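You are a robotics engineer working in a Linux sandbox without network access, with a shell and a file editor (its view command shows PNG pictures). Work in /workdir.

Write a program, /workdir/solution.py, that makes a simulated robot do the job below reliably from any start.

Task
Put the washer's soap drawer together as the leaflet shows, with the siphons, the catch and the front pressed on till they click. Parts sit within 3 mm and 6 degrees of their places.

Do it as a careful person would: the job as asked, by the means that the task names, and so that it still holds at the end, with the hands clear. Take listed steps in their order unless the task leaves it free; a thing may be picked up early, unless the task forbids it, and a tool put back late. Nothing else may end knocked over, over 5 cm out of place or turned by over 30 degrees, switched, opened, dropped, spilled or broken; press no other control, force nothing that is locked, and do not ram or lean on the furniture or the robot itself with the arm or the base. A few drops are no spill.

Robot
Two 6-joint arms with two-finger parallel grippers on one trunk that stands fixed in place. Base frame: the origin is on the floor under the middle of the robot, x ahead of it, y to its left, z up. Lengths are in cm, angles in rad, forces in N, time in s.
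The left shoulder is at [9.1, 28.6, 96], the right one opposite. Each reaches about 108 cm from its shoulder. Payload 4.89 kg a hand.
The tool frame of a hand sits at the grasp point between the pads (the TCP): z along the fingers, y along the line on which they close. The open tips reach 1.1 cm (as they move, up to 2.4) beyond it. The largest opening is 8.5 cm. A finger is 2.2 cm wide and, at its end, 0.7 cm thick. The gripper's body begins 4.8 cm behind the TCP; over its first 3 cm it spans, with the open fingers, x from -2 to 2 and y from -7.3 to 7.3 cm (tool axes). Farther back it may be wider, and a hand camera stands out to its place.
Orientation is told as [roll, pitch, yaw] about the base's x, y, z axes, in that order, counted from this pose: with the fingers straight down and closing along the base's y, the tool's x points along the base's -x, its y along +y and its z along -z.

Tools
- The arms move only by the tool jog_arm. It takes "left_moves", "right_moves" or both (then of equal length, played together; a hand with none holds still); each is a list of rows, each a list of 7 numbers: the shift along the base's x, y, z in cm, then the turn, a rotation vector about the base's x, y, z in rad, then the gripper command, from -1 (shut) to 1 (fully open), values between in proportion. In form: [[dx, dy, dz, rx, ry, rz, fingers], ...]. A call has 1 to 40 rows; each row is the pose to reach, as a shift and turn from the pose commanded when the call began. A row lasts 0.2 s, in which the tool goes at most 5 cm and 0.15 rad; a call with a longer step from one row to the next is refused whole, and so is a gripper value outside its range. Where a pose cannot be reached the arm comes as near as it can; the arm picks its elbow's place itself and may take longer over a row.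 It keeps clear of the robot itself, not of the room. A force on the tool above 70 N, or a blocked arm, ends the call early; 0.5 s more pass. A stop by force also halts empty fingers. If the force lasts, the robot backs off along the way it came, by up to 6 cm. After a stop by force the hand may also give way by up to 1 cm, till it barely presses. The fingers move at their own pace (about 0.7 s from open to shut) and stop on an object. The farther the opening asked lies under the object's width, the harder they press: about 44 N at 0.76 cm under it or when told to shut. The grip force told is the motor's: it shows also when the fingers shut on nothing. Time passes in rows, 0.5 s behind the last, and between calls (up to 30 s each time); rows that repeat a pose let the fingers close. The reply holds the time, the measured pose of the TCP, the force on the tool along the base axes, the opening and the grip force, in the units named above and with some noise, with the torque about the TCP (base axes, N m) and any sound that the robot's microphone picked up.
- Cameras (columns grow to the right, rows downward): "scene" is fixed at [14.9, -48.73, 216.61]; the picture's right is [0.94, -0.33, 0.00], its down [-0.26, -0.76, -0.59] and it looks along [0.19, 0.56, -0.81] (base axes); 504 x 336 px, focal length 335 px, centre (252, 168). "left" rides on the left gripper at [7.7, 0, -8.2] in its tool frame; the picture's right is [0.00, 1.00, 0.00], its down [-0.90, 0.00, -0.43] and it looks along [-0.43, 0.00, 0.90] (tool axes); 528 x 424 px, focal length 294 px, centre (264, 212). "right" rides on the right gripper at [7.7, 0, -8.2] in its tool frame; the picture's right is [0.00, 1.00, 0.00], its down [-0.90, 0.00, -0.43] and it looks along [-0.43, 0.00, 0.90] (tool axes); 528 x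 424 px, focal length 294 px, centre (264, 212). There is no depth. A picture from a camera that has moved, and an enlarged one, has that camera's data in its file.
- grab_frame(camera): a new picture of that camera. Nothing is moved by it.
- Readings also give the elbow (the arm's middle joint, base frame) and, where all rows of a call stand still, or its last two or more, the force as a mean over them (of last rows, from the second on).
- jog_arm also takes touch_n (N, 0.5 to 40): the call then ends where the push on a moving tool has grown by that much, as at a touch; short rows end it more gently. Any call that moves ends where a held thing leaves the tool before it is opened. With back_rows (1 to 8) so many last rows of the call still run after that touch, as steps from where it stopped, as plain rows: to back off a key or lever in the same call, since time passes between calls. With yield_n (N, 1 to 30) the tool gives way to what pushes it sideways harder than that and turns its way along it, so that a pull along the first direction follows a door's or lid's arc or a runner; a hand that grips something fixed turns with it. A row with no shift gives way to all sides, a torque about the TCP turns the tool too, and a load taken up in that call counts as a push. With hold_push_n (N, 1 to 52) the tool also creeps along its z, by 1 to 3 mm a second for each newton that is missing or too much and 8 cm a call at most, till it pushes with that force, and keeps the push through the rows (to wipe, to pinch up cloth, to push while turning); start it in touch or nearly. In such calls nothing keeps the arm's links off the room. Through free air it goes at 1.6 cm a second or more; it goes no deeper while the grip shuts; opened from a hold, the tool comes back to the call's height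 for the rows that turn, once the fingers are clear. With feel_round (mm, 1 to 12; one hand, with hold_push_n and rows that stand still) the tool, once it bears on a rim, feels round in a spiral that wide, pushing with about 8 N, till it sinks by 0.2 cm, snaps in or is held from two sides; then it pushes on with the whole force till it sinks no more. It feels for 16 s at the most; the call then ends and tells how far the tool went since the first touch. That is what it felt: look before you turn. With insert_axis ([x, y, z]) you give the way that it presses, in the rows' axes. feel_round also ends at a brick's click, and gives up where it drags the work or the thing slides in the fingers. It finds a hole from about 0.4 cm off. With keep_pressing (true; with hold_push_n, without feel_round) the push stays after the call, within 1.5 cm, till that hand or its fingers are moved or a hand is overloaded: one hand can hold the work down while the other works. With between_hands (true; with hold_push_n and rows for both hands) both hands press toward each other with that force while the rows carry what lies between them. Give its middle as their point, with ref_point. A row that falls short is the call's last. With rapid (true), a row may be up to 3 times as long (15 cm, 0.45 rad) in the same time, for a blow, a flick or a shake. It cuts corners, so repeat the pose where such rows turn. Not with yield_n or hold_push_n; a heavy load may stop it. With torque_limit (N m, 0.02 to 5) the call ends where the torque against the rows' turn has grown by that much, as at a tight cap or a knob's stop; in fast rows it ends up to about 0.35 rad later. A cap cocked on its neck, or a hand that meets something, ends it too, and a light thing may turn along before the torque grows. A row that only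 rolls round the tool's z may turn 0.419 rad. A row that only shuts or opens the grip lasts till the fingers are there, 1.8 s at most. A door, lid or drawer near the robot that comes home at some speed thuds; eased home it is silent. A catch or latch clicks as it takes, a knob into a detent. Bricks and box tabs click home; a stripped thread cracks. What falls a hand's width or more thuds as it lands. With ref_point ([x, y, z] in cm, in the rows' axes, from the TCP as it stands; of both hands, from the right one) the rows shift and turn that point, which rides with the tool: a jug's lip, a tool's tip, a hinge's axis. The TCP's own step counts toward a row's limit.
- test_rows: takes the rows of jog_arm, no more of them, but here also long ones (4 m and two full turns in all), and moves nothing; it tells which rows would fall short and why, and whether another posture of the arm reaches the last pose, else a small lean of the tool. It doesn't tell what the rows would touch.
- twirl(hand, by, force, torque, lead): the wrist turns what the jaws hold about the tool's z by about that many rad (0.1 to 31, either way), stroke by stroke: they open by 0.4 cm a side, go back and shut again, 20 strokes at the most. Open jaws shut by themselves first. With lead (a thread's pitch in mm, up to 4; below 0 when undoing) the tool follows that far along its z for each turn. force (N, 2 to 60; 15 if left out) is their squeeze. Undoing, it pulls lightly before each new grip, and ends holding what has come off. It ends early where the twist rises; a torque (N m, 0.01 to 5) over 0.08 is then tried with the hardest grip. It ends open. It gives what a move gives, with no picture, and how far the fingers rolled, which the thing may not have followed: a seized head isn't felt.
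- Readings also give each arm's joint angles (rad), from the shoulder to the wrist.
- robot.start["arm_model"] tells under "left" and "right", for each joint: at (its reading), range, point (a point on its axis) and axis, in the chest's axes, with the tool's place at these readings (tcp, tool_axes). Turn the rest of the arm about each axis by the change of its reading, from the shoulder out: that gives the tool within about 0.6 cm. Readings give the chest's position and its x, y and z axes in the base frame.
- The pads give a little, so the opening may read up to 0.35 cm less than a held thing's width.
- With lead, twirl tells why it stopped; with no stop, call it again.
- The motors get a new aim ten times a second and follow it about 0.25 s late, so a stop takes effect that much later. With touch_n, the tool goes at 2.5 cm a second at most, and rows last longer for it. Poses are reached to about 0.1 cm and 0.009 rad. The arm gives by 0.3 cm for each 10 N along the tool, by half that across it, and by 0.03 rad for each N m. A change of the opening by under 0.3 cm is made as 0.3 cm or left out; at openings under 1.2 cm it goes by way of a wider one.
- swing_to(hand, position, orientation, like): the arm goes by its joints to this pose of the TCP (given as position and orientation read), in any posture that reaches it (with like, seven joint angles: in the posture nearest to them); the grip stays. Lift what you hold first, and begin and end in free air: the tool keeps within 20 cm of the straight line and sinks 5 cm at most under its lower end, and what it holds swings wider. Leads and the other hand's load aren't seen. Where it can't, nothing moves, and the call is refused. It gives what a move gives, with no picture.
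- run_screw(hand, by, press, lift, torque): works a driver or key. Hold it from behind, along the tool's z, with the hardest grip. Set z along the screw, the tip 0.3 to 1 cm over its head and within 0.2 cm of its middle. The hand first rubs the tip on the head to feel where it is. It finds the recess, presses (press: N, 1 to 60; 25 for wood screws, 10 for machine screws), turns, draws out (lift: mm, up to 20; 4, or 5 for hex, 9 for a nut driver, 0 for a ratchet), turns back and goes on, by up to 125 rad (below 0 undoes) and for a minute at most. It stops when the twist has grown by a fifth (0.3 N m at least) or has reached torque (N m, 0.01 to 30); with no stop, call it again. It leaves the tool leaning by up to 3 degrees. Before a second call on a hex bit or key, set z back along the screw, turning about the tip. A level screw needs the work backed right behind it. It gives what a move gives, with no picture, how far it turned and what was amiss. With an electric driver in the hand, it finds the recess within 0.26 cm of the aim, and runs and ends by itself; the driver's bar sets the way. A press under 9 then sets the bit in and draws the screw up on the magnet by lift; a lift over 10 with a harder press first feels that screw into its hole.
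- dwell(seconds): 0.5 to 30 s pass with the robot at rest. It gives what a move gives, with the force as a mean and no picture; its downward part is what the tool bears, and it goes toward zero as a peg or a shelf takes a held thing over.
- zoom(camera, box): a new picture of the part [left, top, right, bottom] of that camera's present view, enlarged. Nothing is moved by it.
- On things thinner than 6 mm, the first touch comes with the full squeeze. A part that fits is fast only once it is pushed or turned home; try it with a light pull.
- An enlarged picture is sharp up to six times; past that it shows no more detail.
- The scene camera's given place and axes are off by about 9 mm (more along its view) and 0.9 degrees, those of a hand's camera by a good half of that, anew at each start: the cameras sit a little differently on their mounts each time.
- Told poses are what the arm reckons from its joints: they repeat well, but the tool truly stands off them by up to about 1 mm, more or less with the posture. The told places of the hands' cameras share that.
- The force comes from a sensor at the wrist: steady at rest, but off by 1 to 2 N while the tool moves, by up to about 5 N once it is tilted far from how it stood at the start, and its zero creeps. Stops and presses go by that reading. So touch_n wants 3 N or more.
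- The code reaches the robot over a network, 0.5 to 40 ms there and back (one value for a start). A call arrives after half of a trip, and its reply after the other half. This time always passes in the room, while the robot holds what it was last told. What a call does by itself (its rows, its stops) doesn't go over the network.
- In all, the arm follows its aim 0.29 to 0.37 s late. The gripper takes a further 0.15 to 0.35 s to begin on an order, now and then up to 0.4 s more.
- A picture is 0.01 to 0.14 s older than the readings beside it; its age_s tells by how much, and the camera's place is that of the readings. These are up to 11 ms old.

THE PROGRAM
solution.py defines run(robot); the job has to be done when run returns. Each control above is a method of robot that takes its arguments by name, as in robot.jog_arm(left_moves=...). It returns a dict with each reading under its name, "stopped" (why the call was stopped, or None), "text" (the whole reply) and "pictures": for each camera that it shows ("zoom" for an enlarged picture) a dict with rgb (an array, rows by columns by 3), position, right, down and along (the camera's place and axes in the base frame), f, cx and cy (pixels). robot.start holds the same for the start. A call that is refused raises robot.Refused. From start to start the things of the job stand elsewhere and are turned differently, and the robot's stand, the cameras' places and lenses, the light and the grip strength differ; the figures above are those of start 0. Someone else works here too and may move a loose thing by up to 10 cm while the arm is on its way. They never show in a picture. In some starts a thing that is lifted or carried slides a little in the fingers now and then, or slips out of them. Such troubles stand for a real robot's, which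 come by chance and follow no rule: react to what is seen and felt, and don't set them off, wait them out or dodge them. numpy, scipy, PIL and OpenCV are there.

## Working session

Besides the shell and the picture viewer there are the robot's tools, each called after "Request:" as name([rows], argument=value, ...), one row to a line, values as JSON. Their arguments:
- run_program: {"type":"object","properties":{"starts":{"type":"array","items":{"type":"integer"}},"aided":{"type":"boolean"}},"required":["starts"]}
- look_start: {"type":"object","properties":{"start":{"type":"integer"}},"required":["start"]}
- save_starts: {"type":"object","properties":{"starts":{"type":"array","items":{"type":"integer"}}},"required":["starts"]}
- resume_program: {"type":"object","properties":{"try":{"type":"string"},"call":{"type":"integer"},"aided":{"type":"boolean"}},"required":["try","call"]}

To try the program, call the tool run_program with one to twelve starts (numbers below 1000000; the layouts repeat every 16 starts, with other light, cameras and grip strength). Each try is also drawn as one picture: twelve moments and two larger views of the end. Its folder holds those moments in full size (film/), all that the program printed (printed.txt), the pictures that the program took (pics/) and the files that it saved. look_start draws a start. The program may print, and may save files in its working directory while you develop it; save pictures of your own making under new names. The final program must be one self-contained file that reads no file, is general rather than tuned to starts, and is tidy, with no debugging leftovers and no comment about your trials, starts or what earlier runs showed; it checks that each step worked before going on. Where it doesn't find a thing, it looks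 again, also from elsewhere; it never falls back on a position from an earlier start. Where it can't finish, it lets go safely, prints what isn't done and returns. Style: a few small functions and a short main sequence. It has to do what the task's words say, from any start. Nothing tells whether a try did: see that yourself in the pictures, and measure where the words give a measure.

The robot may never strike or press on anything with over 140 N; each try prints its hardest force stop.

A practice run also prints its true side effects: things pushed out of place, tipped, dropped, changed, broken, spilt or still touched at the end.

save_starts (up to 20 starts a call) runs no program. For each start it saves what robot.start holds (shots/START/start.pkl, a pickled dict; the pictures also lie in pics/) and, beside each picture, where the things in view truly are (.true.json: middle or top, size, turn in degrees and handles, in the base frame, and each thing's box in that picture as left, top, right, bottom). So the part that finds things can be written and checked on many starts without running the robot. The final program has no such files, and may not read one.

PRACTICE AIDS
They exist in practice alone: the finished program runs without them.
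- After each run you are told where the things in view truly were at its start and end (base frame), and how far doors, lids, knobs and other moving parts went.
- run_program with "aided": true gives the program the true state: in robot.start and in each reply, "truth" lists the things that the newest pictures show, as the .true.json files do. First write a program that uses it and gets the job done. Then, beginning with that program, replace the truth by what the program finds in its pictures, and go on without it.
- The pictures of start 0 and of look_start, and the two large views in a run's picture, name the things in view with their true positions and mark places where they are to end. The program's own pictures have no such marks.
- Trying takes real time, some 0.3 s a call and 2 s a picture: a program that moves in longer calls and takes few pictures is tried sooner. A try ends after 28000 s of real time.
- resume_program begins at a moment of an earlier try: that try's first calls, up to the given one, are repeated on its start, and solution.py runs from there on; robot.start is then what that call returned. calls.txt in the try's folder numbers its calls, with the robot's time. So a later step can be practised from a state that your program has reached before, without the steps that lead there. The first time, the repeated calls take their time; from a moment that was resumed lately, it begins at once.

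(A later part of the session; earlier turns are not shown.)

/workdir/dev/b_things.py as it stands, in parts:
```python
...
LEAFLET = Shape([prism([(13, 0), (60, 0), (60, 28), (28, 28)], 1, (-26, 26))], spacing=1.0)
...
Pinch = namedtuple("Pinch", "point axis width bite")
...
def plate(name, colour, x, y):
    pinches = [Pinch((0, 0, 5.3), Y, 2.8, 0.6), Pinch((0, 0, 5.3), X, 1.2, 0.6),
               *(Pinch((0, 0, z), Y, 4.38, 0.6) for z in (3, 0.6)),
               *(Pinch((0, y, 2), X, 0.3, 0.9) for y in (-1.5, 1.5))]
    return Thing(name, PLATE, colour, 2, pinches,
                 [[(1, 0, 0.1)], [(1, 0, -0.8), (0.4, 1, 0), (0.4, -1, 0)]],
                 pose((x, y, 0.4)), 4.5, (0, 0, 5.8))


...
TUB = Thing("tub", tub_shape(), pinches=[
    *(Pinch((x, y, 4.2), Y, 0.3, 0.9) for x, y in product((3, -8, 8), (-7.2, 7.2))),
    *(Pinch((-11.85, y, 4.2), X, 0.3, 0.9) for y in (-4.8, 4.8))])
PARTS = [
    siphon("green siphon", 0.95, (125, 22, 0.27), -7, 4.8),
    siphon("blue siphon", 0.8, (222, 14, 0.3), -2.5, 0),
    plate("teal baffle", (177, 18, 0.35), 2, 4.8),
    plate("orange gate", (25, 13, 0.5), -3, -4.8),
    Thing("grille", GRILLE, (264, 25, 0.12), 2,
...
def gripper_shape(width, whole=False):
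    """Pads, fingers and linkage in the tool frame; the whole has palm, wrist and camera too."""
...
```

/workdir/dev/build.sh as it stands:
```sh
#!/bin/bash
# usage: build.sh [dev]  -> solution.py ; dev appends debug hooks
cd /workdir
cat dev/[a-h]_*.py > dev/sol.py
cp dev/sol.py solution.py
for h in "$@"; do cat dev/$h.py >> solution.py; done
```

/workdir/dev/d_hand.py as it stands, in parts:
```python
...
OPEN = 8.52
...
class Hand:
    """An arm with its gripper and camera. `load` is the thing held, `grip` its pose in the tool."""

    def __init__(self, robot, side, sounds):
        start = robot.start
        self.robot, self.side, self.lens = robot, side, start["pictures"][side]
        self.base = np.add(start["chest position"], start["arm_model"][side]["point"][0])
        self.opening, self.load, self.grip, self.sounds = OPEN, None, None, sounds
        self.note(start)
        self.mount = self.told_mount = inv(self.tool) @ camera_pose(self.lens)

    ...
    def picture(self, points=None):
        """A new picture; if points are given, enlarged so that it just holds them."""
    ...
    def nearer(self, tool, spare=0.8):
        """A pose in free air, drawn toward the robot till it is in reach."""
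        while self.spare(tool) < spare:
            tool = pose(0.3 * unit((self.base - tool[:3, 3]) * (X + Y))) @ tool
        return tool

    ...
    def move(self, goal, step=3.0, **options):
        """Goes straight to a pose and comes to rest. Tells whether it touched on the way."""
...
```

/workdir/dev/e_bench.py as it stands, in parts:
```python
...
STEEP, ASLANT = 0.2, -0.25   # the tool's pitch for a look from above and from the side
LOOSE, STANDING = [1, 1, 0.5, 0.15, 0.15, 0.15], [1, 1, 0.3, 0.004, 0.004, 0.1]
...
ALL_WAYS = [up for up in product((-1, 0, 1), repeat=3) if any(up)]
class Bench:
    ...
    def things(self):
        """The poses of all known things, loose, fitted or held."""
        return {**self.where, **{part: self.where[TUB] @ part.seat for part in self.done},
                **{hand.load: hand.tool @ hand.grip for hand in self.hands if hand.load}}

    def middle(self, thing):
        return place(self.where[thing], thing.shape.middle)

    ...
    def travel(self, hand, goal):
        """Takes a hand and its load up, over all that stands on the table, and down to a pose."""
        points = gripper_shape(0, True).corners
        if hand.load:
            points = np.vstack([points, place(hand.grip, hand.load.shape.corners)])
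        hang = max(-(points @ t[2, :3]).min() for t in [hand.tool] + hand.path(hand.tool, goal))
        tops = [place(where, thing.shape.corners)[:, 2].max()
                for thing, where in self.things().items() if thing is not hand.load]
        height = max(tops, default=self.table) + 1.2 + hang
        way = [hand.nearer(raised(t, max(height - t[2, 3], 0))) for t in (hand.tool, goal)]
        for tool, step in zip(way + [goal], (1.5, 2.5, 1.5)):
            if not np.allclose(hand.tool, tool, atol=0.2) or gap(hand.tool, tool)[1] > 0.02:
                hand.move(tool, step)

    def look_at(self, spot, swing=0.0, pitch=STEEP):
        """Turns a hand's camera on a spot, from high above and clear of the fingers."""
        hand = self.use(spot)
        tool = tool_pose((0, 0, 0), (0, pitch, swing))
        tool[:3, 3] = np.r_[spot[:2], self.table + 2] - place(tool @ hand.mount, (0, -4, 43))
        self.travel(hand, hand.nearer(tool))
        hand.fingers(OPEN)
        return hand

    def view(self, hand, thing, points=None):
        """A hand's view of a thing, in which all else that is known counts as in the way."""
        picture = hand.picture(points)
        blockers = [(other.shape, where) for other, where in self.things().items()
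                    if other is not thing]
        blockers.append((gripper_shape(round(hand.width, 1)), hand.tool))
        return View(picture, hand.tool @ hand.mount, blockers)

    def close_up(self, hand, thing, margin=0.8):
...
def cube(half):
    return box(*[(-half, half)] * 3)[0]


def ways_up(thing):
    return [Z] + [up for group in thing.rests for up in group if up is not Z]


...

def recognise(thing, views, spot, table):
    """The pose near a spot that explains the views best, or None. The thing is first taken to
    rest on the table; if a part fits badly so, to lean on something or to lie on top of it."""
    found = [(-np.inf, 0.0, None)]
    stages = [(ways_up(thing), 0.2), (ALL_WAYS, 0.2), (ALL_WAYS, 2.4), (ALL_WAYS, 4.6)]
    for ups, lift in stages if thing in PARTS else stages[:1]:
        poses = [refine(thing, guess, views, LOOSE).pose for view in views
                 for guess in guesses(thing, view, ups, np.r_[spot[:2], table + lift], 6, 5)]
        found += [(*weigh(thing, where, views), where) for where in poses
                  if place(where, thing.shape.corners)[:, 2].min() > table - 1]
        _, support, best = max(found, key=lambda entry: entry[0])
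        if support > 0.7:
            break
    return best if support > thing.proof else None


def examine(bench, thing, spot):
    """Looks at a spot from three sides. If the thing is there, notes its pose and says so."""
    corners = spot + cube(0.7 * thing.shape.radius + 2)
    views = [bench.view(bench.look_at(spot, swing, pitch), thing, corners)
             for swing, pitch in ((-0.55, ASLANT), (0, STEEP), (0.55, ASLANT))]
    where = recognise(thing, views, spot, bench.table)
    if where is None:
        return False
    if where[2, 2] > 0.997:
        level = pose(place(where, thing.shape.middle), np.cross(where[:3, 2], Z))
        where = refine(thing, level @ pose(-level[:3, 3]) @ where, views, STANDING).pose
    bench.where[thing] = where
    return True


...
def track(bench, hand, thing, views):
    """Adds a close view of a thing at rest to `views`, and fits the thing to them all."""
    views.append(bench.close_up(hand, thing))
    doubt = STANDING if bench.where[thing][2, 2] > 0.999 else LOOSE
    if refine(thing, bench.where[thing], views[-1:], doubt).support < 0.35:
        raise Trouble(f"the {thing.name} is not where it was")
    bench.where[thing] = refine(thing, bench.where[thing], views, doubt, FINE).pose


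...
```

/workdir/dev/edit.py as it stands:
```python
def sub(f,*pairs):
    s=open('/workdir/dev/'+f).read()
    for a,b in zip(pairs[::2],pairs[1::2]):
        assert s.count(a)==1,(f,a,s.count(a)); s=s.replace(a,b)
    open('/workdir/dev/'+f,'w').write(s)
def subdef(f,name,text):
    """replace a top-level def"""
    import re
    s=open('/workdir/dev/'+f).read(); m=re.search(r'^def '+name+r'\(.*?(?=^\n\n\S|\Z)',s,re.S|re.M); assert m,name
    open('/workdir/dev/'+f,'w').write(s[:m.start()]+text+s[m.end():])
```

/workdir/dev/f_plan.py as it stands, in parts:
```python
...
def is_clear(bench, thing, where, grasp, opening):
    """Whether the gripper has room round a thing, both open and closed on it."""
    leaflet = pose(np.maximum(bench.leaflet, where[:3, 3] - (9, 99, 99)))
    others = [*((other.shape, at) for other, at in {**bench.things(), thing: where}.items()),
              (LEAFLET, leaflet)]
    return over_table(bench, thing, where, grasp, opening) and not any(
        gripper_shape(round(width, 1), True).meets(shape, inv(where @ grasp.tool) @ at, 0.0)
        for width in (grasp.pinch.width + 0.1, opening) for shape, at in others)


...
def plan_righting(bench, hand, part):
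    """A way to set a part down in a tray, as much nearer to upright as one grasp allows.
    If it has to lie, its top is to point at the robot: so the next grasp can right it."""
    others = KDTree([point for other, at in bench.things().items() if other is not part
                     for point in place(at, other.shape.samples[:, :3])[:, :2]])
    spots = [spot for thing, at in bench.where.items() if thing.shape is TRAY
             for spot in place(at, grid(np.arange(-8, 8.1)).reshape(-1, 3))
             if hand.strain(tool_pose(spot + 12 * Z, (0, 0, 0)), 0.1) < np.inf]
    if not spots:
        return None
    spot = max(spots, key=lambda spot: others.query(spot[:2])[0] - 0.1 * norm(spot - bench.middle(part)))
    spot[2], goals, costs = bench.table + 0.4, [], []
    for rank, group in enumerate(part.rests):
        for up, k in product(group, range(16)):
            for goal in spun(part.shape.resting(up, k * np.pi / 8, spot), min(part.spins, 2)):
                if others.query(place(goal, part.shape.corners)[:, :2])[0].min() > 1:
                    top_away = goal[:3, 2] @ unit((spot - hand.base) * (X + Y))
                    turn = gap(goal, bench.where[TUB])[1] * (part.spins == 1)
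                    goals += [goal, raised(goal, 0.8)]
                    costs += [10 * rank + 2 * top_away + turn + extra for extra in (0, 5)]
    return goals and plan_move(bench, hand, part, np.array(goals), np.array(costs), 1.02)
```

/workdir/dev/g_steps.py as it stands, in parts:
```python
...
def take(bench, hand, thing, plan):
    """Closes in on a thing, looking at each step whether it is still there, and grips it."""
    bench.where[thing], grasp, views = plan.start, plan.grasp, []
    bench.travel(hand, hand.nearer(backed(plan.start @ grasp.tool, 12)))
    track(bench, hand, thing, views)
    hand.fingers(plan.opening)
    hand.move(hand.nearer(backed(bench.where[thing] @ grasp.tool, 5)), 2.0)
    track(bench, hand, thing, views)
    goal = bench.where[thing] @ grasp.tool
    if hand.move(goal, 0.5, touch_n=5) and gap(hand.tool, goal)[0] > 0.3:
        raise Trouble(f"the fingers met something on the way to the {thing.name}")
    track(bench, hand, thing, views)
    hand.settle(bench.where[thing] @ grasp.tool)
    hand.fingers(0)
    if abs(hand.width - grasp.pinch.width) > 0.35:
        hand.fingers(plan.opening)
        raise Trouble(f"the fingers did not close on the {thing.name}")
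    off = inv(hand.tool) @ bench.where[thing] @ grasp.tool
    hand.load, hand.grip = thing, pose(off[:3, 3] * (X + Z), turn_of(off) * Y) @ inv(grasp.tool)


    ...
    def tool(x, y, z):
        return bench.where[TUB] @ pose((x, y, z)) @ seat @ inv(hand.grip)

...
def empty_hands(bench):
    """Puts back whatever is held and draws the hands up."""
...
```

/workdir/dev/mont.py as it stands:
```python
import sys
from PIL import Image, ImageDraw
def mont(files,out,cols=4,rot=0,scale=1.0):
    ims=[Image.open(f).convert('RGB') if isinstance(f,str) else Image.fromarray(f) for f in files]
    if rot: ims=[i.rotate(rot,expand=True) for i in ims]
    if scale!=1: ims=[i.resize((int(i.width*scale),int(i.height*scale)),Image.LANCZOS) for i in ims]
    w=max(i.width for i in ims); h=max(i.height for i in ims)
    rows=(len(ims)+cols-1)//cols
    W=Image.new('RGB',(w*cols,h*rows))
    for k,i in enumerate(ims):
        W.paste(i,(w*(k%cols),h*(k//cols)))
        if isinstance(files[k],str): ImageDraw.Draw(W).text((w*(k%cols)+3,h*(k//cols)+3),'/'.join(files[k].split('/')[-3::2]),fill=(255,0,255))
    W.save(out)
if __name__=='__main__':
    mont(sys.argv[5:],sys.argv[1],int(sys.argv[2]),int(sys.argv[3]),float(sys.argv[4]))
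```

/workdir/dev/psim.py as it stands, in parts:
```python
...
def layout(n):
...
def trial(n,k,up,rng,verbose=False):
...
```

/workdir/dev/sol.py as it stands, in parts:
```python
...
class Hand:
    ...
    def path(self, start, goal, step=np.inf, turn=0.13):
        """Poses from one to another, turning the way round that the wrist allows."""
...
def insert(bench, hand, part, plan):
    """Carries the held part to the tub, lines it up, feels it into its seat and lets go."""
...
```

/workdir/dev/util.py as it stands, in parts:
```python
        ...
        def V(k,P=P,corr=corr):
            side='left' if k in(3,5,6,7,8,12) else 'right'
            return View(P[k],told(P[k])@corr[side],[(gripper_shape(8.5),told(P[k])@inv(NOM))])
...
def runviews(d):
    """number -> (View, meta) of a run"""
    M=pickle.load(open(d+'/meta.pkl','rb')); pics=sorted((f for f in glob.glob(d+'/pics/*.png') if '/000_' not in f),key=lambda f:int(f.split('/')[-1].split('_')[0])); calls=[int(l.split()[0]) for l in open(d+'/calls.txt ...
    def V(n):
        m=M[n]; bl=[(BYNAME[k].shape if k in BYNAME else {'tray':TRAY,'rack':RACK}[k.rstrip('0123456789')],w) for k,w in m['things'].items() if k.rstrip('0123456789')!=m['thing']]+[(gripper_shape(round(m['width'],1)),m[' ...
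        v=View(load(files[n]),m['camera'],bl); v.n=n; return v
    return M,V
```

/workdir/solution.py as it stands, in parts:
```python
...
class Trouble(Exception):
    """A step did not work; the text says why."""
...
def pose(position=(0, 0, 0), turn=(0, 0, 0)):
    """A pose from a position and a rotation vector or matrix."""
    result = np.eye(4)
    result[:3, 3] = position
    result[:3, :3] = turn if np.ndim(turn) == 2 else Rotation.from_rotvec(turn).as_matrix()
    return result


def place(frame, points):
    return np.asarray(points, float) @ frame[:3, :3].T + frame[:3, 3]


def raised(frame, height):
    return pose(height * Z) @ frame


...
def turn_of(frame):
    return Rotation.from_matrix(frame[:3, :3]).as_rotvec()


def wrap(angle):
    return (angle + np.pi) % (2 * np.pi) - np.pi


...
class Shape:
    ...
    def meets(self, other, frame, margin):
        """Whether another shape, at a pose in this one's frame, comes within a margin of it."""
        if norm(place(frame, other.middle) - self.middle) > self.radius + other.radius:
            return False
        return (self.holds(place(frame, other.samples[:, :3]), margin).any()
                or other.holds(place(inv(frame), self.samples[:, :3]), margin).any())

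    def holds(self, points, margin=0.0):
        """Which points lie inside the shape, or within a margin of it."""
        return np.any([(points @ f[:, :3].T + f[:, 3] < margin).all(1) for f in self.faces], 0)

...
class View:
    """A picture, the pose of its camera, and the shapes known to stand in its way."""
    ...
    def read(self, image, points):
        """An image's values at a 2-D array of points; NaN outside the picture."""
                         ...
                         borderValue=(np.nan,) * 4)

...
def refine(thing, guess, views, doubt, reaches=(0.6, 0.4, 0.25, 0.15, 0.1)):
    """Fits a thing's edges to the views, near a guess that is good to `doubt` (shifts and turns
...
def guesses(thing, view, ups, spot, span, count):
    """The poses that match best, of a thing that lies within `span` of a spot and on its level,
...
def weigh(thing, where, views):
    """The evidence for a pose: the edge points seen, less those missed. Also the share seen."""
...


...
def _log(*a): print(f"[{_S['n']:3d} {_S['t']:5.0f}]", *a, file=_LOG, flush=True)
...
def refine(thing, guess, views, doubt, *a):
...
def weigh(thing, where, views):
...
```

View /workdir/runs/022_start72/film.png

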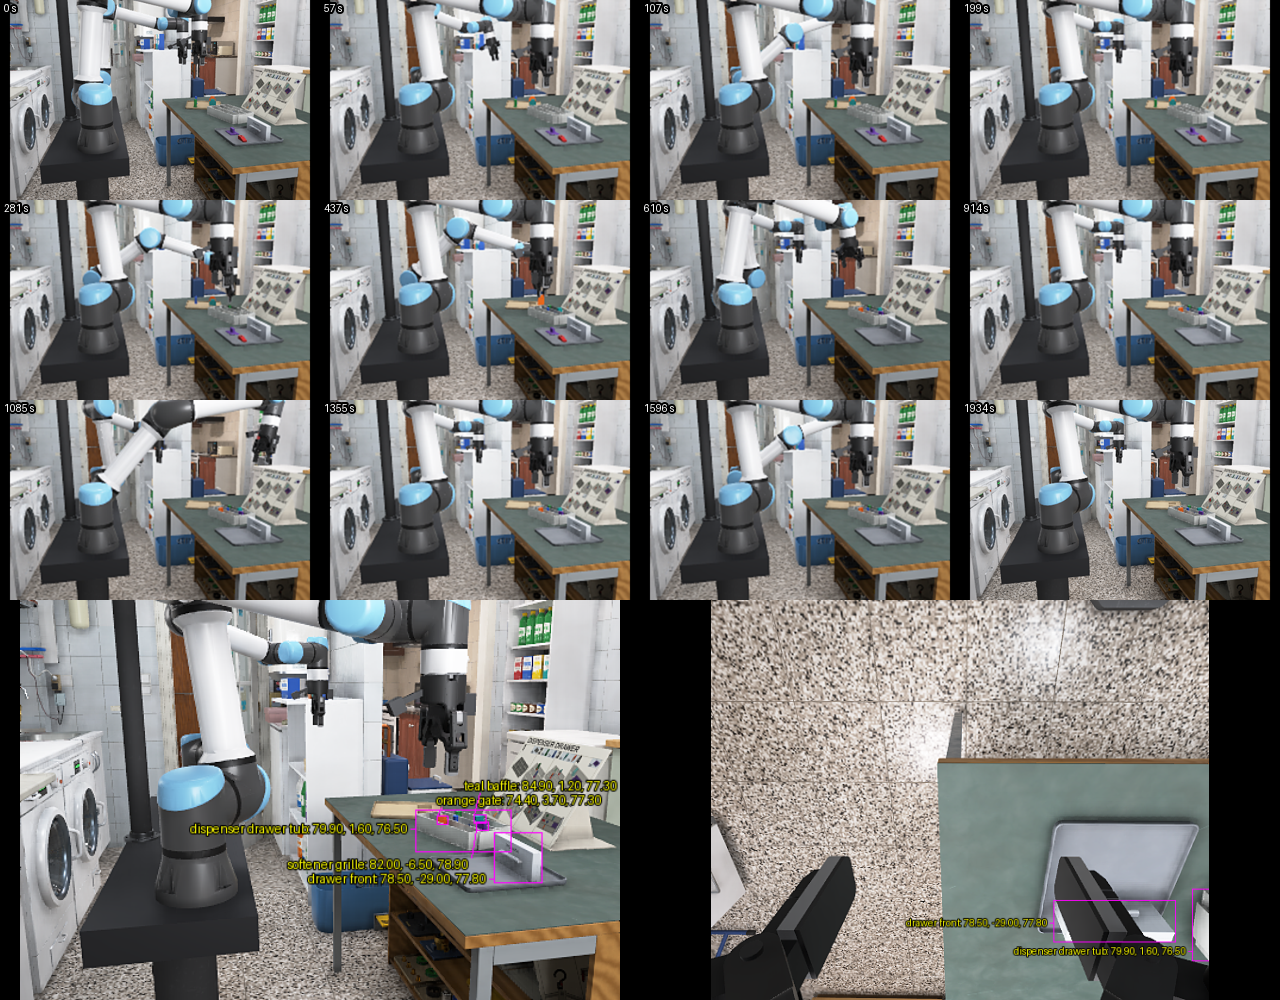

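```bash
cd /workdir; grep -v "    jog" runs/022_start72/log.txt | sed -n '/\[33[0-9] /,/\[48[0-9] /p' | grep -v "tub\|empty\|advance" | cut -c1-170 | head -50; grep "    jog" runs/022_start72/log.txt | sed -n '/\[33[0-9] /p' | cut -c1-200;  python3 - <<'E'
import sys; sys.path.insert(0,'/workdir/dev')
from util import *
fs=[f for f in sorted(glob.glob('/workdir/runs/022_start72/ov/*catch*.jpg')) if 340<int(f.split('/')[-1][:3])<400]
mont(fs[:9],'/tmp/a.png',3,0,0.75)
E
```

```text
[332   536] insert catch
[334   541] TROUBLE in insert the catch slipped out of the fingers
[352   588] examine front True 6.3s ev 1068 vs 792 last 0.89 [ 78.54 -29.03  77.73] yaw 179.8 up [-0.01 -0.    1.  ]
[352   588] find catch
[354   596] suspects catch 1.2s [75. -4. 77.]
[360   607] examine catch True 2.2s ev 61 vs -15 last 0.78 [75.09 -5.01 75.39] yaw -78.5 up [ 0.03 -0.97 -0.24]
[360   607] plan catch 0.3s NONE
[361   607] plan catch right 0.4s (0, -0.5, 0.5) [1. 0. 0.] cost 1.70 open 7.5 [-2. 14. 11.] [   0.    0. -135.] goal [ 70.04 -25.44  75.56] up [ 0. -1.  0.]
[361   607] take catch
[363   613]   track catch 0.87 0.86 single-joint [ 0.   -0.01 -0.02] [75.23 -4.96 75.17] yaw -77.6 up [ 0.   -1.   -0.06]
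[366   616]   track catch 1.00 0.84 single-joint [ 0.05 -0.02 -0.02] [75.11 -5.02 75.49] yaw -77.8 up [ 0.01 -0.99 -0.16]
[368   619] TROUBLE in track the catch is not where it was
[379   643] find catch
[383   662] suspects catch 2.5s [74. -4. 77.] [106.  16.  76.] [105.   2.  76.]
[390   673] examine catch True 2.2s ev 51 vs -22 last 0.73 [75.03 -5.05 75.52] yaw -78.7 up [ 0.05 -0.97 -0.24]
[390   673] plan catch 0.3s NONE
[391   673] plan catch right 0.3s (0, -0.5, 0.5) [1. 0. 0.] cost 2.15 open 7.5 [-3.  3. 11.] [   0.  -11. -135.] goal [ 70.04 -25.44  75.55] up [ 0. -1.  0.]
[391   673] take catch
[393   679]   track catch 0.94 0.94 single-joint [ 0. -0. -0.] [75.24 -4.99 75.22] yaw -78.0 up [ 0.01 -1.   -0.08]
[396   682] TROUBLE in track the catch is not where it was
[406   705] find catch
[410   724] suspects catch 3.1s [74. -4. 77.] [106.  16.  76.] [105.   2.  77.]
[416   735] examine catch False 11.9s ev -21 vs -24 last 0.44 [74.65 -3.7  76.45] yaw -172.4 up [ 0.99 -0.09  0.04]
[423   762] examine catch False 12.7s ev -60 vs -77 last 0.43 [101.63  19.79  80.41] yaw 165.0 up [ 0.82  0.12 -0.56]
[430   784] examine catch False 13.0s ev -106 vs -140 last 0.36 [102.01   0.56  79.35] yaw 132.5 up [ 0.78 -0.01 -0.62]
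[433   808] suspects catch 1.9s [75. -5. 77.]
[436   818] suspects catch 1.8s [75. -3. 78.] [105.  17.  76.]
[438   822] suspects catch 2.5s [106.  22.  75.] [75. -4. 77.] [104.  -7.  75.]
[444   834] examine catch False 12.8s ev -58 vs -63 last 0.43 [101.01  19.35  80.95] yaw 147.3 up [ 0.8   0.05 -0.6 ]
[451   863] examine catch False 12.4s ev -136 vs -169 last 0.33 [98.91 -7.57 80.2 ] yaw 21.2 up [-0.78 -0.59  0.19]
[454   885] suspects catch 1.2s [103.   5.  77.]
[460   895] examine catch False 12.5s ev -116 vs -141 last 0.35 [102.84   0.22  78.42] yaw -39.5 up [-0.74  0.67  0.06]
[463   918] suspects catch 0.5s [74.  2. 77.]
[470   932] examine catch False 12.0s ev -2 vs -43 last 0.49 [74.87 -3.58 75.71] yaw 86.2 up [0.99 0.15 0.05]
[472   949] suspects catch 0.5s [106.  10.  76.]
[479   958] examine catch True 12.8s ev 11 vs -19 last 0.53 [108.31  15.73  81.58] yaw -34.4 up [-0.76 -0.06  0.64]
[479   958] plan catch 0.3s NONE
[480   958]   test_rows left hand would fall short: row 1, 2, 3 (row 1: joint 3 at its end (1 is at the shoulder); short by 8.8 cm and 0.611 rad; another 
[330   533]     jog r 2 [ 68.53 -32.92  77.29] [-0.002, -0.002, 1.572] F [0.4, -0.1, -0.4] w 4.51   
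[331   534]     jog r 2 [ 68.5  -33.03  77.41] [-0.002, -0.002, 1.572] F [0.9, -0.1, -0.5] w 4.51   
[332   536]     jog r 2 [ 68.5  -33.03  77.42] [-0.002, -0.002, 1.572] F [0.9, 0.0, -0.3] w 1.89   
[333   538]     jog r 7 [ 68.44 -33.02  85.44] [0.0, -0.002, 1.572] F [0.9, -0.3, -0.7] w 1.89   
[334   541]     jog r 18 [76.04 -0.77 85.71] [0.002, -0.004, 1.763] F [0.9, -0.1, -0.1] w 0.0  stopped in row 14 (right hand): the held thing left the tool 
[335   543]     jog r 6 [76.03 -0.78 89.71] [0.0, -0.005, 1.765] F [0.4, 0.5, -0.3] w 0.0   
[336   549]     jog r 26 [ 48.   -54.56 104.11] [0.0, 0.002, 0.004] F [0.2, 0.2, -0.4] w 0.0   
[337   554]     jog l 24 [ 73.41   4.35 109.46] [0.0, 0.201, 0.002] F [0.0, -0.3, 0.1] w 8.53   
[339   559]     jog l 9 [ 66.55   9.54 105.71] [0.002, -0.255, -0.55] F [1.8, 0.5, -0.2] w 8.53   
```

View /tmp/a.png

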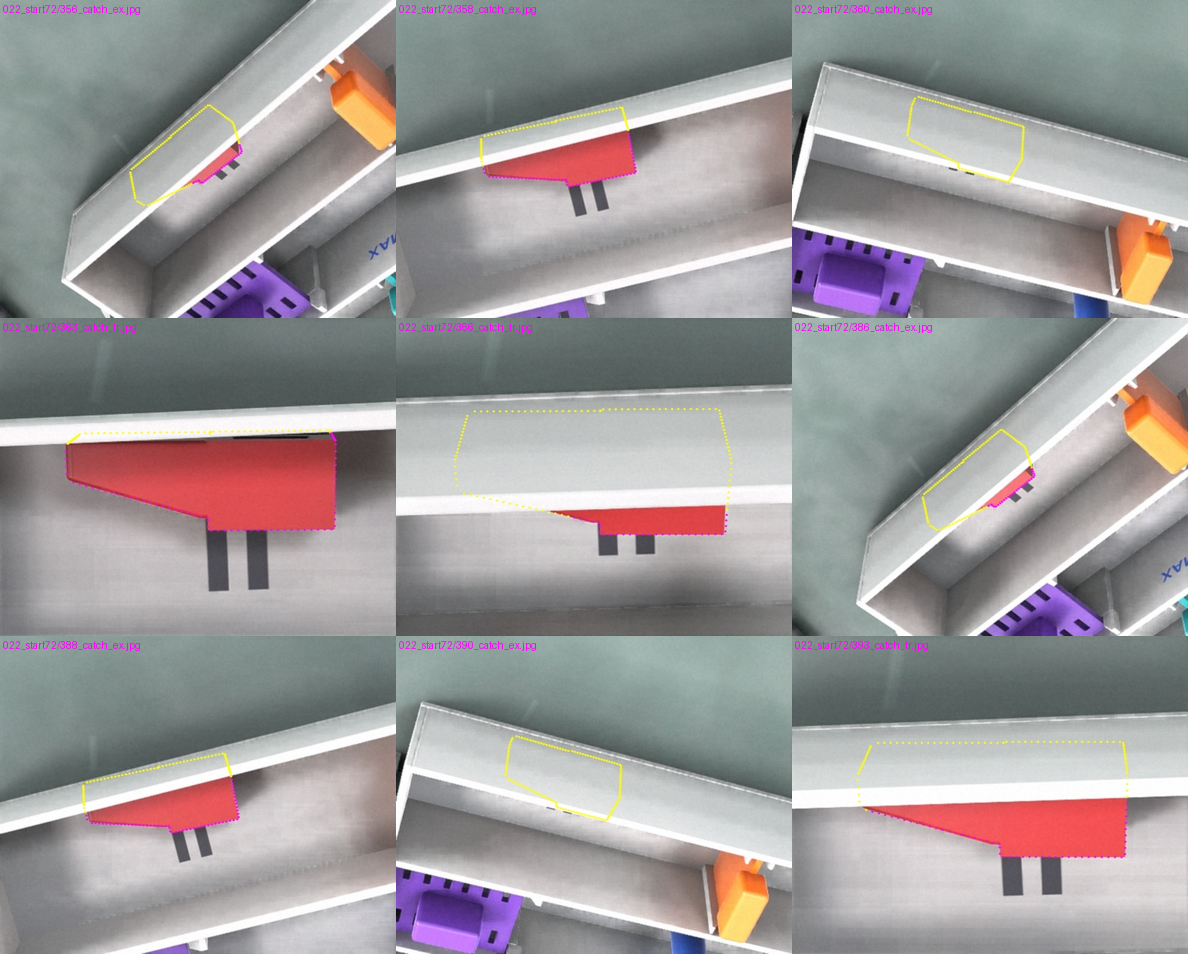

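```bash
cd /workdir; for d in runs/022_*; do echo $d $(stat -c %y $d/solution.py | cut -c12-19) $(stat -c %y $d/log.txt | cut -c12-19); done; cd dev; cat > /tmp/e4.py <<'E'
import sys; sys.path.insert(0,'/workdir/dev')
from edit import *
subdef('e_bench.py','recognise','''def is_borne(bench, thing, where):
    """Whether a thing at a pose would rest on the table, or on something known."""
    height = place(where, thing.shape.corners)[:, 2].min() - bench.table
    return height > -1 and (height < 1.8 or any(thing.shape.meets(shape, inv(where) @ at, 0.6)
                                                for shape, at in bench.shapes_besides(thing)))


def recognise(bench, thing, views, spot):
    """The pose near a spot that explains the views best, or None. The thing is first taken to
    rest on the table; if a part fits badly so, to lean on something or to lie on top of it."""
    found, stages = [(-np.inf, 0.0, None)], [(ways_up(thing), 0.2)]
    for lift in (0.2, 2.4, 4.6) if thing in PARTS else ():
        if lift < 1 or any(shape.holds(place(inv(at), [[*spot[:2], bench.table + lift - 1]]), 3)
                           for shape, at in bench.shapes_besides(thing)):
            stages.append((ALL_WAYS, lift))
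    for ups, lift in stages:
        poses = [refine(thing, guess, views, LOOSE).pose for view in views
                 for guess in guesses(thing, view, ups, np.r_[spot[:2], bench.table + lift], 6, 5)]
        found += [(*weigh(thing, where, views), where) for where in poses
                  if is_borne(bench, thing, where)]
        _, support, best = max(found, key=lambda entry: entry[0])
        if support > 0.7:
            break
    return best if support > thing.proof else None
''')
sub('e_bench.py','''    """Looks at a spot from three sides. If the thing is there, notes its pose and says so."""
    corners = spot + cube(0.7 * thing.shape.radius + 2)
    views = [bench.view(bench.look_at(spot, swing, pitch), thing, corners)
             for swing, pitch in ((-0.55, ASLANT), (0, STEEP), (0.55, ASLANT))]
    where = recognise(thing, views, spot, bench.table)
''','''    """Looks at a spot from three sides, or along the channels if it lies at the tub.
    If the thing is there, notes its pose and says so."""
    looks, corners = [(-0.55, ASLANT), (0, STEEP), (0.55, ASLANT)], cube(0.7 * thing.shape.radius + 2)
    if thing.colour and (abs(place(inv(bench.where[TUB]), spot)[:2]) < (13, 11)).all():
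        along = np.arctan2(*bench.where[TUB][1::-1, 0])
        looks = [(along, 0, 28), (wrap(along + np.pi / 2), STEEP, 28), (wrap(along + np.pi), 0, 28)]
    views = [bench.view(bench.look_at(spot, *look), thing, spot + corners) for look in looks]
    where = recognise(bench, thing, views, spot)
''','''    def look_at(self, spot, swing=0.0, pitch=STEEP):''','''    def look_at(self, spot, swing=0.0, pitch=STEEP, distance=43):''',
'place(tool @ hand.mount, (0, -4, 43))','place(tool @ hand.mount, (0, -4, distance))',
'''        picture = hand.picture(points)
        blockers = [(other.shape, where) for other, where in self.things().items()
                    if other is not thing]
        blockers.append((gripper_shape(round(hand.width, 1)), hand.tool))
        return View(picture, hand.tool @ hand.mount, blockers)
''','''        picture = hand.picture(points)
        fingers = gripper_shape(round(hand.width, 1)), hand.tool
        return View(picture, hand.tool @ hand.mount, [fingers, *self.shapes_besides(thing)])
''','''    def middle(self, thing):''','''    def shapes_besides(self, thing):
        return [(other.shape, at) for other, at in self.things().items() if other is not thing]

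    def middle(self, thing):''',
'''        tops = [place(where, thing.shape.corners)[:, 2].max()
                for thing, where in self.things().items() if thing is not hand.load]
''','''        tops = [place(at, shape.corners)[:, 2].max() for shape, at in self.shapes_besides(hand.load)]
''',
'''    if refine(thing, bench.where[thing], views[-1:], doubt).support < 0.35:
''','''    last = refine(thing, bench.where[thing], views[-1:], doubt)
    if last.count > 25 and last.support < 0.35:
''')
sub('f_plan.py','''    others = [*((other.shape, at) for other, at in {**bench.things(), thing: where}.items()),
              (LEAFLET, leaflet)]
''','''    others = [(thing.shape, where), *bench.shapes_besides(thing), (LEAFLET, leaflet)]
''','''    others = KDTree([point for other, at in bench.things().items() if other is not part
                     for point in place(at, other.shape.samples[:, :3])[:, :2]])
''','''    others = KDTree(np.vstack([place(at, shape.samples[:, :3])[:, :2]
                               for shape, at in bench.shapes_besides(part)]))
''')
sub('b_things.py','''               *(Pinch((0, y, 2), X, 0.3, 0.9) for y in (-1.5, 1.5))]''','''               *(Pinch((0, y, 2), X, 0.3, 0.9) for y in (-1.5, 1.5)),
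               *(Pinch((x, 0, 2.9), Z, 5.8, 0.6) for x in (-0.2, 0.2))]''')
E
python3 /tmp/e4.py; grep -n "0.6" d_hand.py | head
```

```text
runs/022_start100 07:02:12 07:12:20
runs/022_start101 07:02:29 07:15:12
runs/022_start102 07:02:30 07:14:29
runs/022_start103 07:02:11 07:13:19
runs/022_start104 07:02:11 07:13:45
runs/022_start72 07:02:11 07:35:46
121:        if self.load in PARTS and self.width < 0.6:
```

```bash
cd /workdir/dev; grep -h -A1 "w 0\.[1-4]" ../runs/022_start101/log.txt | head -2 | cut -c1-140; cat > /tmp/e5.py <<'E'
import sys; sys.path.insert(0,'/workdir/dev')
from edit import *
sub('d_hand.py','''        if self.load in PARTS and self.width < 0.6:
            name, self.load''','''        if self.load in PARTS and self.width < self.thickness / 3:
            name, self.load''',
'''        self.opening, self.load, self.grip, self.sounds = OPEN, None, None, sounds
''','''        self.opening, self.sounds = OPEN, sounds
        self.load, self.grip, self.thickness = None, None, 0.0
''','''    """An arm with its gripper and camera. `load` is the thing held, `grip` its pose in the tool."""''',
'''    """An arm with its gripper and camera. `load` is the thing held, `grip` its pose in the tool
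    and `thickness` the opening at which it was taken."""''')
sub('g_steps.py','''    hand.load, hand.grip = thing, pose(off[:3, 3] * (X + Z), turn_of(off) * Y) @ inv(grasp.tool)
''','''    hand.load, hand.thickness = thing, hand.width
    hand.grip = pose(off[:3, 3] * (X + Z), turn_of(off) * Y) @ inv(grasp.tool)
''')
E
python3 /tmp/e5.py
cat > drop.py <<'E'


# ---- practice only: let some parts fall once, and go on after a failure
_rng = np.random.default_rng()
_dropped = set()
_insert = insert
def insert(bench, hand, part, plan):
    if part in _dropped or part.name not in _DROP: return _insert(bench, hand, part, plan)
    _dropped.add(part)
    share = _rng.choice(_SHARES); up = _rng.uniform(3, 8) if share == 0 else 8
    hand.move(hand.nearer(raised(hand.tool, up)), 1.5)
    way = hand.path(hand.tool, hand.nearer(raised(plan.goal @ inv(hand.grip), 8.4 - (plan.goal[2, 3] - bench.table))), 1.0)
    goal = way[min(int(share * _rng.uniform(.75, 1) * len(way)), len(way) - 1)] if share else hand.tool
    hand.move(hand.nearer(goal @ pose(turn=_rng.uniform(-_TILT, _TILT, 3) * (X + Y))))
    _log("DROP", part.name, share, hand.tool[:3, 3]); hand.load = None; hand.fingers(OPEN)
    raise Trouble("dropped on purpose")
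_fit = fit
def fit(bench, part):
    try: _fit(bench, part)
    except Trouble as t: print("FAILED", t); empty_hands(bench); bench.done.append(part); bench.where.pop(part)
_print = print
def print(*a, **k):
    if k or not any(w in str(a[0]) for w in ("purpose",)): _print(*a, **k)
ATTEMPTS = 7
_DROP = [p.name for p in _rng.permutation(PARTS)[:3]]; _SHARES = [0, 0.6, 1, 1, 1]; _TILT = 0.08
E
./build.sh hook drop; cd ..; python3 -c "import ast;ast.parse(open('solution.py').read())"; python3 - <<'E'
import sys; sys.path.insert(0,'/workdir/dev')
from psim import *
print(trial(3,5,(0,1,0),np.random.default_rng(0)))
b=layout(8); M,V=runviews('/workdir/runs/022_start72'); b.where[TUB]=M[356]['things']['tub']; b.done=PARTS[:5]
t=time.time(); w=recognise(b,PARTS[5],[V(k) for k in (412,414,416)],np.array([74,-4,77.])); print(w,time.time()-t)
t=time.time(); w=recognise(b,PARTS[5],[V(k) for k in (475,477,479)],np.array([106,10,76.])); print(w,time.time()-t)
E
```

```text
[105   226]     jog l 2 [84.   -1.44 79.75] [0.005, 0.0, -1.239] F [0.0, -0.1, 0.2] w 0.29   
[106   230]     jog l 14 [73.88 -1.33 79.73] [0.0, 0.0, -1.241] F [1.6, 0.5, 3.0] w 0.29   
(1, ['0,0,1.0^'])
None 12.280097484588623Traceback (most recent call last):
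  File "<stdin>", line 6, in <module>
  File "/workdir/dev/util.py", line 63, in V
    m=M[n]; bl=[(BYNAME[k].shape if k in BYNAME else {'tray':TRAY,'rack':RACK}[k.rstrip('0123456789')],w) for k,w in m['things'].items() if k.rstrip('0123456789')!=m['thing']]+[(gripper_shape(round(m['width'],1)),m['tool'])]
      ~^^^
KeyError: 475
```

Request:
run_program(starts=[105,106,107,108,109,110,111,112], aided=true)

```text
start 105: the program ran to its end; ended at 1607 s after 696 calls; force stops 0; side effects: none; picture: runs/023_start105/film.png
truly, at the start (base frame, cm): dispenser drawer tub middle [84.1, 3.4, 76.5], turned -101.0 degrees; orange gate middle [82.9, 40.6, 77.3], turned -77.0 degrees; teal baffle middle [85.2, 30.9, 77.3], turned -77.0 degrees; softener grille middle [73.4, -22.2, 75.7], turned -91.0 degrees; blue siphon middle [71.7, 38.0, 77.1], turned -77.0 degrees; green siphon middle [74.0, 28.2, 77.1], turned -77.0 degrees; release catch middle [73.2, -32.5, 75.2], turned -91.0 degrees; drawer front middle [83.2, -27.4, 77.8], turned 179.0 degrees; drawer front tray middle [78.3, -27.3, 74.7], turned -91.0 degrees; siphon tray middle [78.2, 34.4, 74.9], turned -77.0 degrees
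truly, at the end (base frame, cm): dispenser drawer tub middle [77.1, -0.4, 76.5], turned -101.0 degrees; orange gate middle [73.1, 3.9, 77.3], turned -101.0 degrees; teal baffle middle [81.5, -2.9, 77.3], turned -101.0 degrees; softener grille middle [75.5, -8.6, 78.9], turned -101.0 degrees; blue siphon middle [77.7, 2.4, 77.1], turned -100.0 degrees; green siphon middle [83.4, 8.9, 77.1], turned -89.0 degrees; release catch middle [77.6, 6.4, 76.3], turned -101.0 degrees; drawer front middle [74.6, -13.4, 77.4], turned -101.0 degrees
green siphon: the green siphon cannot be gripped as it lies
green siphon: the green siphon cannot be gripped as it lies
green siphon: the green siphon cannot be gripped as it lies
green siphon: the green siphon cannot be gripped as it lies
green siphon: the green siphon cannot be gripped as it lies
green siphon: the green siphon cannot be gripped as it lies
FAILED the green siphon could not be fitted
catch: the catch cannot be gripped as it lies
catch: the catch cannot be gripped as it lies
catch: the catch cannot be gripped as it lies
catch: the catch cannot be gripped as it lies
catch: the catch cannot be gripped as it lies
catch: the catch cannot be gripped as it lies
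FAILED the catch could not be fitted
The drawer is put together.

start 106: the program ran to its end; ended at 835 s after 510 calls; force stops 0; side effects: none; picture: runs/023_start106/film.png
truly, at the start (base frame, cm): dispenser drawer tub middle [74.0, 1.6, 76.5], turned -103.0 degrees; orange gate middle [73.0, 40.3, 77.3], turned -116.0 degrees; teal baffle middle [68.6, 31.3, 77.3], turned -116.0 degrees; softener grille middle [64.7, -23.3, 75.7], turned -99.0 degrees; blue siphon middle [62.7, 45.4, 77.1], turned -116.0 degrees; green siphon middle [58.2, 36.4, 77.1], turned -116.0 degrees; release catch middle [63.0, -33.4, 75.2], turned -99.0 degrees; drawer front middle [73.7, -29.8, 77.8], turned 171.0 degrees; siphon tray middle [65.4, 38.5, 74.9], turned -116.0 degrees; drawer front tray middle [68.8, -29.0, 74.7], turned -99.0 degrees
truly, at the end (base frame, cm): dispenser drawer tub middle [74.1, 1.3, 76.5], turned -103.0 degrees; orange gate middle [70.2, 5.7, 77.3], turned -103.0 degrees; teal baffle middle [78.4, -1.4, 77.3], turned -103.0 degrees; softener grille middle [72.3, -6.8, 78.9], turned -103.0 degrees; blue siphon middle [74.8, 4.1, 77.1], turned -177.0 degrees; green siphon middle [80.5, 7.4, 77.1], turned -143.0 degrees; release catch middle [76.1, 9.9, 78.6], turned -103.0 degrees; drawer front middle [71.1, -11.6, 77.4], turned -103.0 degrees; siphon tray middle [65.4, 38.5, 74.9], turned -116.0 degrees; drawer front tray middle [68.8, -29.0, 74.7], turned -99.0 degrees
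The drawer is put together.

start 107: the program ran to its end; ended at 1259 s after 735 calls; force stops 0; side effects: none; picture: runs/023_start107/film.png
truly, at the start (base frame, cm): dispenser drawer tub middle [77.6, -9.1, 76.5], turned -104.0 degrees; orange gate middle [80.3, 28.8, 77.3], turned -98.0 degrees; teal baffle middle [78.9, 18.9, 77.3], turned -98.0 degrees; softener grille middle [69.1, -41.6, 75.7], turned -87.0 degrees; blue siphon middle [68.9, 30.4, 77.1], turned -98.0 degrees; green siphon middle [67.5, 20.5, 77.1], turned -98.0 degrees; release catch middle [69.7, -51.9, 75.2], turned -87.0 degrees; drawer front middle [79.3, -46.0, 77.8], turned -177.0 degrees; siphon tray middle [73.6, 24.7, 74.9], turned -98.0 degrees; drawer front tray middle [74.3, -46.3, 74.7], turned -87.0 degrees
truly, at the end (base frame, cm): dispenser drawer tub middle [75.7, -5.3, 76.5], turned -105.0 degrees; orange gate middle [72.0, -0.8, 77.3], turned -105.0 degrees; teal baffle middle [79.9, -8.0, 77.3], turned -105.0 degrees; softener grille middle [73.6, -13.3, 78.9], turned -105.0 degrees; blue siphon middle [76.5, -2.5, 77.1], turned -124.0 degrees; green siphon middle [82.3, 0.7, 77.1], turned 88.0 degrees; release catch middle [78.0, 3.3, 78.6], turned -105.0 degrees; drawer front middle [72.4, -18.0, 77.4], turned -105.0 degrees; drawer front tray middle [74.3, -46.3, 74.7], turned -87.0 degrees
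orange gate: the orange gate is not where it was
The drawer is put together.

start 108: the program ran to its end; ended at 967 s after 564 calls; force stops 0; side effects: none; picture: runs/023_start108/film.png
truly, at the start (base frame, cm): dispenser drawer tub middle [75.2, -6.8, 76.5], turned -101.0 degrees; orange gate middle [80.8, 34.2, 77.3], turned -100.0 degrees; teal baffle middle [79.0, 24.3, 77.3], turned -100.0 degrees; softener grille middle [68.6, -37.5, 75.7], turned -73.0 degrees; blue siphon middle [69.4, 36.2, 77.1], turned -100.0 degrees; green siphon middle [67.7, 26.4, 77.1], turned -100.0 degrees; release catch middle [71.6, -47.3, 75.2], turned -73.0 degrees; drawer front middle [79.6, -39.4, 77.8], turned -163.0 degrees; siphon tray middle [74.0, 30.3, 74.9], turned -100.0 degrees; drawer front tray middle [74.9, -40.8, 74.7], turned -73.0 degrees
truly, at the end (base frame, cm): dispenser drawer tub middle [75.2, -6.7, 76.5], turned -101.0 degrees; orange gate middle [71.1, -2.4, 77.3], turned -101.0 degrees; teal baffle middle [79.6, -9.3, 77.3], turned 79.0 degrees; softener grille middle [73.6, -14.9, 78.9], turned -101.0 degrees; blue siphon middle [75.8, -3.9, 77.1], turned -128.0 degrees; green siphon middle [81.4, -0.4, 77.1], turned -125.0 degrees; drawer front middle [72.6, -19.7, 77.4], turned -101.0 degrees; drawer front tray middle [74.9, -40.8, 74.7], turned -73.0 degrees
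catch: the catch is not where it was
The drawer is put together.

start 109: the program ran to its end; ended at 1250 s after 641 calls; force stops 0; side effects: none; picture: runs/023_start109/film.png
truly, at the start (base frame, cm): dispenser drawer tub middle [73.5, 4.0, 76.5], turned -109.0 degrees; orange gate middle [77.4, 43.7, 77.3], turned -107.0 degrees; teal baffle middle [74.4, 34.1, 77.3], turned -107.0 degrees; softener grille middle [65.1, -22.6, 75.7], turned -94.0 degrees; blue siphon middle [66.4, 47.1, 77.1], turned -107.0 degrees; green siphon middle [63.5, 37.5, 77.1], turned -107.0 degrees; release catch middle [64.4, -32.9, 75.2], turned -94.0 degrees; drawer front middle [74.7, -28.3, 77.8], turned 176.0 degrees; siphon tray middle [70.2, 40.7, 74.9], turned -107.0 degrees; drawer front tray middle [69.8, -27.9, 74.7], turned -94.0 degrees
truly, at the end (base frame, cm): dispenser drawer tub middle [73.7, 3.8, 76.5], turned -110.0 degrees; orange gate middle [70.3, 8.7, 77.3], turned -110.0 degrees; teal baffle middle [77.7, 0.7, 77.3], turned -110.0 degrees; softener grille middle [70.9, -4.0, 78.9], turned -110.0 degrees; blue siphon middle [74.7, 6.6, 77.1], turned -122.0 degrees; green siphon middle [80.8, 9.2, 77.1], turned -126.0 degrees; release catch middle [76.7, 12.1, 78.6], turned -109.0 degrees; drawer front middle [69.3, -8.6, 77.4], turned -110.0 degrees; siphon tray middle [70.2, 40.7, 74.9], turned -107.0 degrees
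front: stopped in row 14 (right hand): the held thing left the tool; the commanded pose is now the measured one
front: the front slipped out of the fingers
The drawer is put together.

start 110: the program ran to its end; ended at 1346 s after 672 calls; force stops 0; side effects: none; picture: runs/023_start110/film.png
truly, at the start (base frame, cm): dispenser drawer tub middle [88.3, -0.8, 76.5], turned -88.0 degrees; orange gate middle [93.1, 35.9, 77.3], turned -97.0 degrees; teal baffle middle [91.8, 26.0, 77.3], turned -97.0 degrees; softener grille middle [82.5, -28.3, 75.7], turned -103.0 degrees; blue siphon middle [81.7, 37.4, 77.1], turned -97.0 degrees; green siphon middle [80.4, 27.5, 77.1], turned -97.0 degrees; release catch middle [80.3, -38.3, 75.2], turned -103.0 degrees; drawer front middle [91.1, -35.4, 77.8], turned 167.0 degrees; drawer front tray middle [86.3, -34.3, 74.7], turned -103.0 degrees; siphon tray middle [86.5, 31.7, 74.9], turned -97.0 degrees
truly, at the end (base frame, cm): dispenser drawer tub middle [77.8, -0.7, 76.5], turned -89.0 degrees; orange gate middle [72.9, 2.7, 77.3], turned -89.0 degrees; teal baffle middle [82.6, -2.2, 77.3], turned -89.0 degrees; softener grille middle [77.9, -9.1, 78.9], turned -89.0 degrees; blue siphon middle [81.4, 9.6, 77.1], turned -100.0 degrees; green siphon middle [82.5, 6.8, 77.1], turned -126.0 degrees; release catch middle [77.6, 8.1, 78.6], turned -89.0 degrees; drawer front middle [78.0, -13.9, 77.4], turned -89.0 degrees
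blue siphon: the blue siphon cannot be gripped as it lies
blue siphon: the blue siphon cannot be gripped as it lies
blue siphon: the fingers did not close on the blue siphon
blue siphon: the blue siphon cannot be gripped as it lies
blue siphon: the blue siphon cannot be gripped as it lies
blue siphon: the blue siphon cannot be gripped as it lies
FAILED the blue siphon could not be fitted
The drawer is put together.

start 111: the program ran to its end; ended at 1451 s after 767 calls; force stops 0; side effects: none; picture: runs/023_start111/film.png
truly, at the start (base frame, cm): dispenser drawer tub middle [84.5, -3.5, 76.5], turned -105.0 degrees; orange gate middle [83.9, 39.5, 77.3], turned -72.0 degrees; teal baffle middle [87.0, 30.0, 77.3], turned -72.0 degrees; softener grille middle [73.5, -32.0, 75.7], turned -66.0 degrees; blue siphon middle [72.9, 35.9, 77.1], turned -72.0 degrees; green siphon middle [76.1, 26.4, 77.1], turned -72.0 degrees; release catch middle [77.7, -41.4, 75.2], turned -66.0 degrees; drawer front middle [84.6, -32.5, 77.8], turned -156.0 degrees; siphon tray middle [79.7, 32.9, 74.9], turned -72.0 degrees; drawer front tray middle [80.1, -34.5, 74.7], turned -66.0 degrees
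truly, at the end (base frame, cm): dispenser drawer tub middle [77.5, -1.1, 76.5], turned -104.0 degrees; orange gate middle [73.6, 3.4, 77.3], turned -104.0 degrees; teal baffle middle [81.7, -3.8, 77.3], turned 76.0 degrees; softener grille middle [75.4, -9.2, 78.9], turned 76.0 degrees; blue siphon middle [78.2, 1.7, 77.1], turned -101.0 degrees; green siphon middle [84.0, 4.9, 77.1], turned -88.0 degrees; release catch middle [79.6, 7.4, 78.6], turned -104.0 degrees; drawer front middle [74.3, -14.0, 77.4], turned -104.0 degrees
teal baffle: the fingers met something on the way to the teal baffle
teal baffle: the teal baffle is not where it was
teal baffle: the teal baffle is not where it was
The drawer is put together.

start 112: the program ran to its end; ended at 1246 s after 737 calls; force stops 0; side effects: none; picture: runs/023_start112/film.png
truly, at the start (base frame, cm): dispenser drawer tub middle [91.1, 6.5, 76.5], turned -107.0 degrees; orange gate middle [95.2, 49.8, 77.3], turned -91.0 degrees; teal baffle middle [95.1, 39.8, 77.3], turned -91.0 degrees; softener grille middle [85.3, -18.3, 75.7], turned -91.0 degrees; blue siphon middle [83.7, 49.9, 77.1], turned -91.0 degrees; green siphon middle [83.6, 39.9, 77.1], turned -91.0 degrees; release catch middle [85.1, -28.6, 75.2], turned -91.0 degrees; drawer front middle [95.1, -23.5, 77.8], turned 179.0 degrees; siphon tray middle [89.2, 44.9, 74.9], turned -91.0 degrees; drawer front tray middle [90.2, -23.4, 74.7], turned -91.0 degrees
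truly, at the end (base frame, cm): dispenser drawer tub middle [77.4, 2.3, 76.5], turned -89.0 degrees; orange gate middle [72.6, 5.7, 77.3], turned -89.0 degrees; teal baffle middle [82.3, 0.8, 77.3], turned -89.0 degrees; softener grille middle [77.5, -5.9, 78.9], turned -89.0 degrees; blue siphon middle [77.4, 5.2, 77.1], turned 128.0 degrees; green siphon middle [82.1, 9.8, 77.1], turned -105.0 degrees; release catch middle [77.3, 11.1, 78.6], turned -89.0 degrees; drawer front middle [77.6, -10.9, 77.4], turned -89.0 degrees
grille: the grille is not where it was
catch: the right arm does not reach
The drawer is put together.
```

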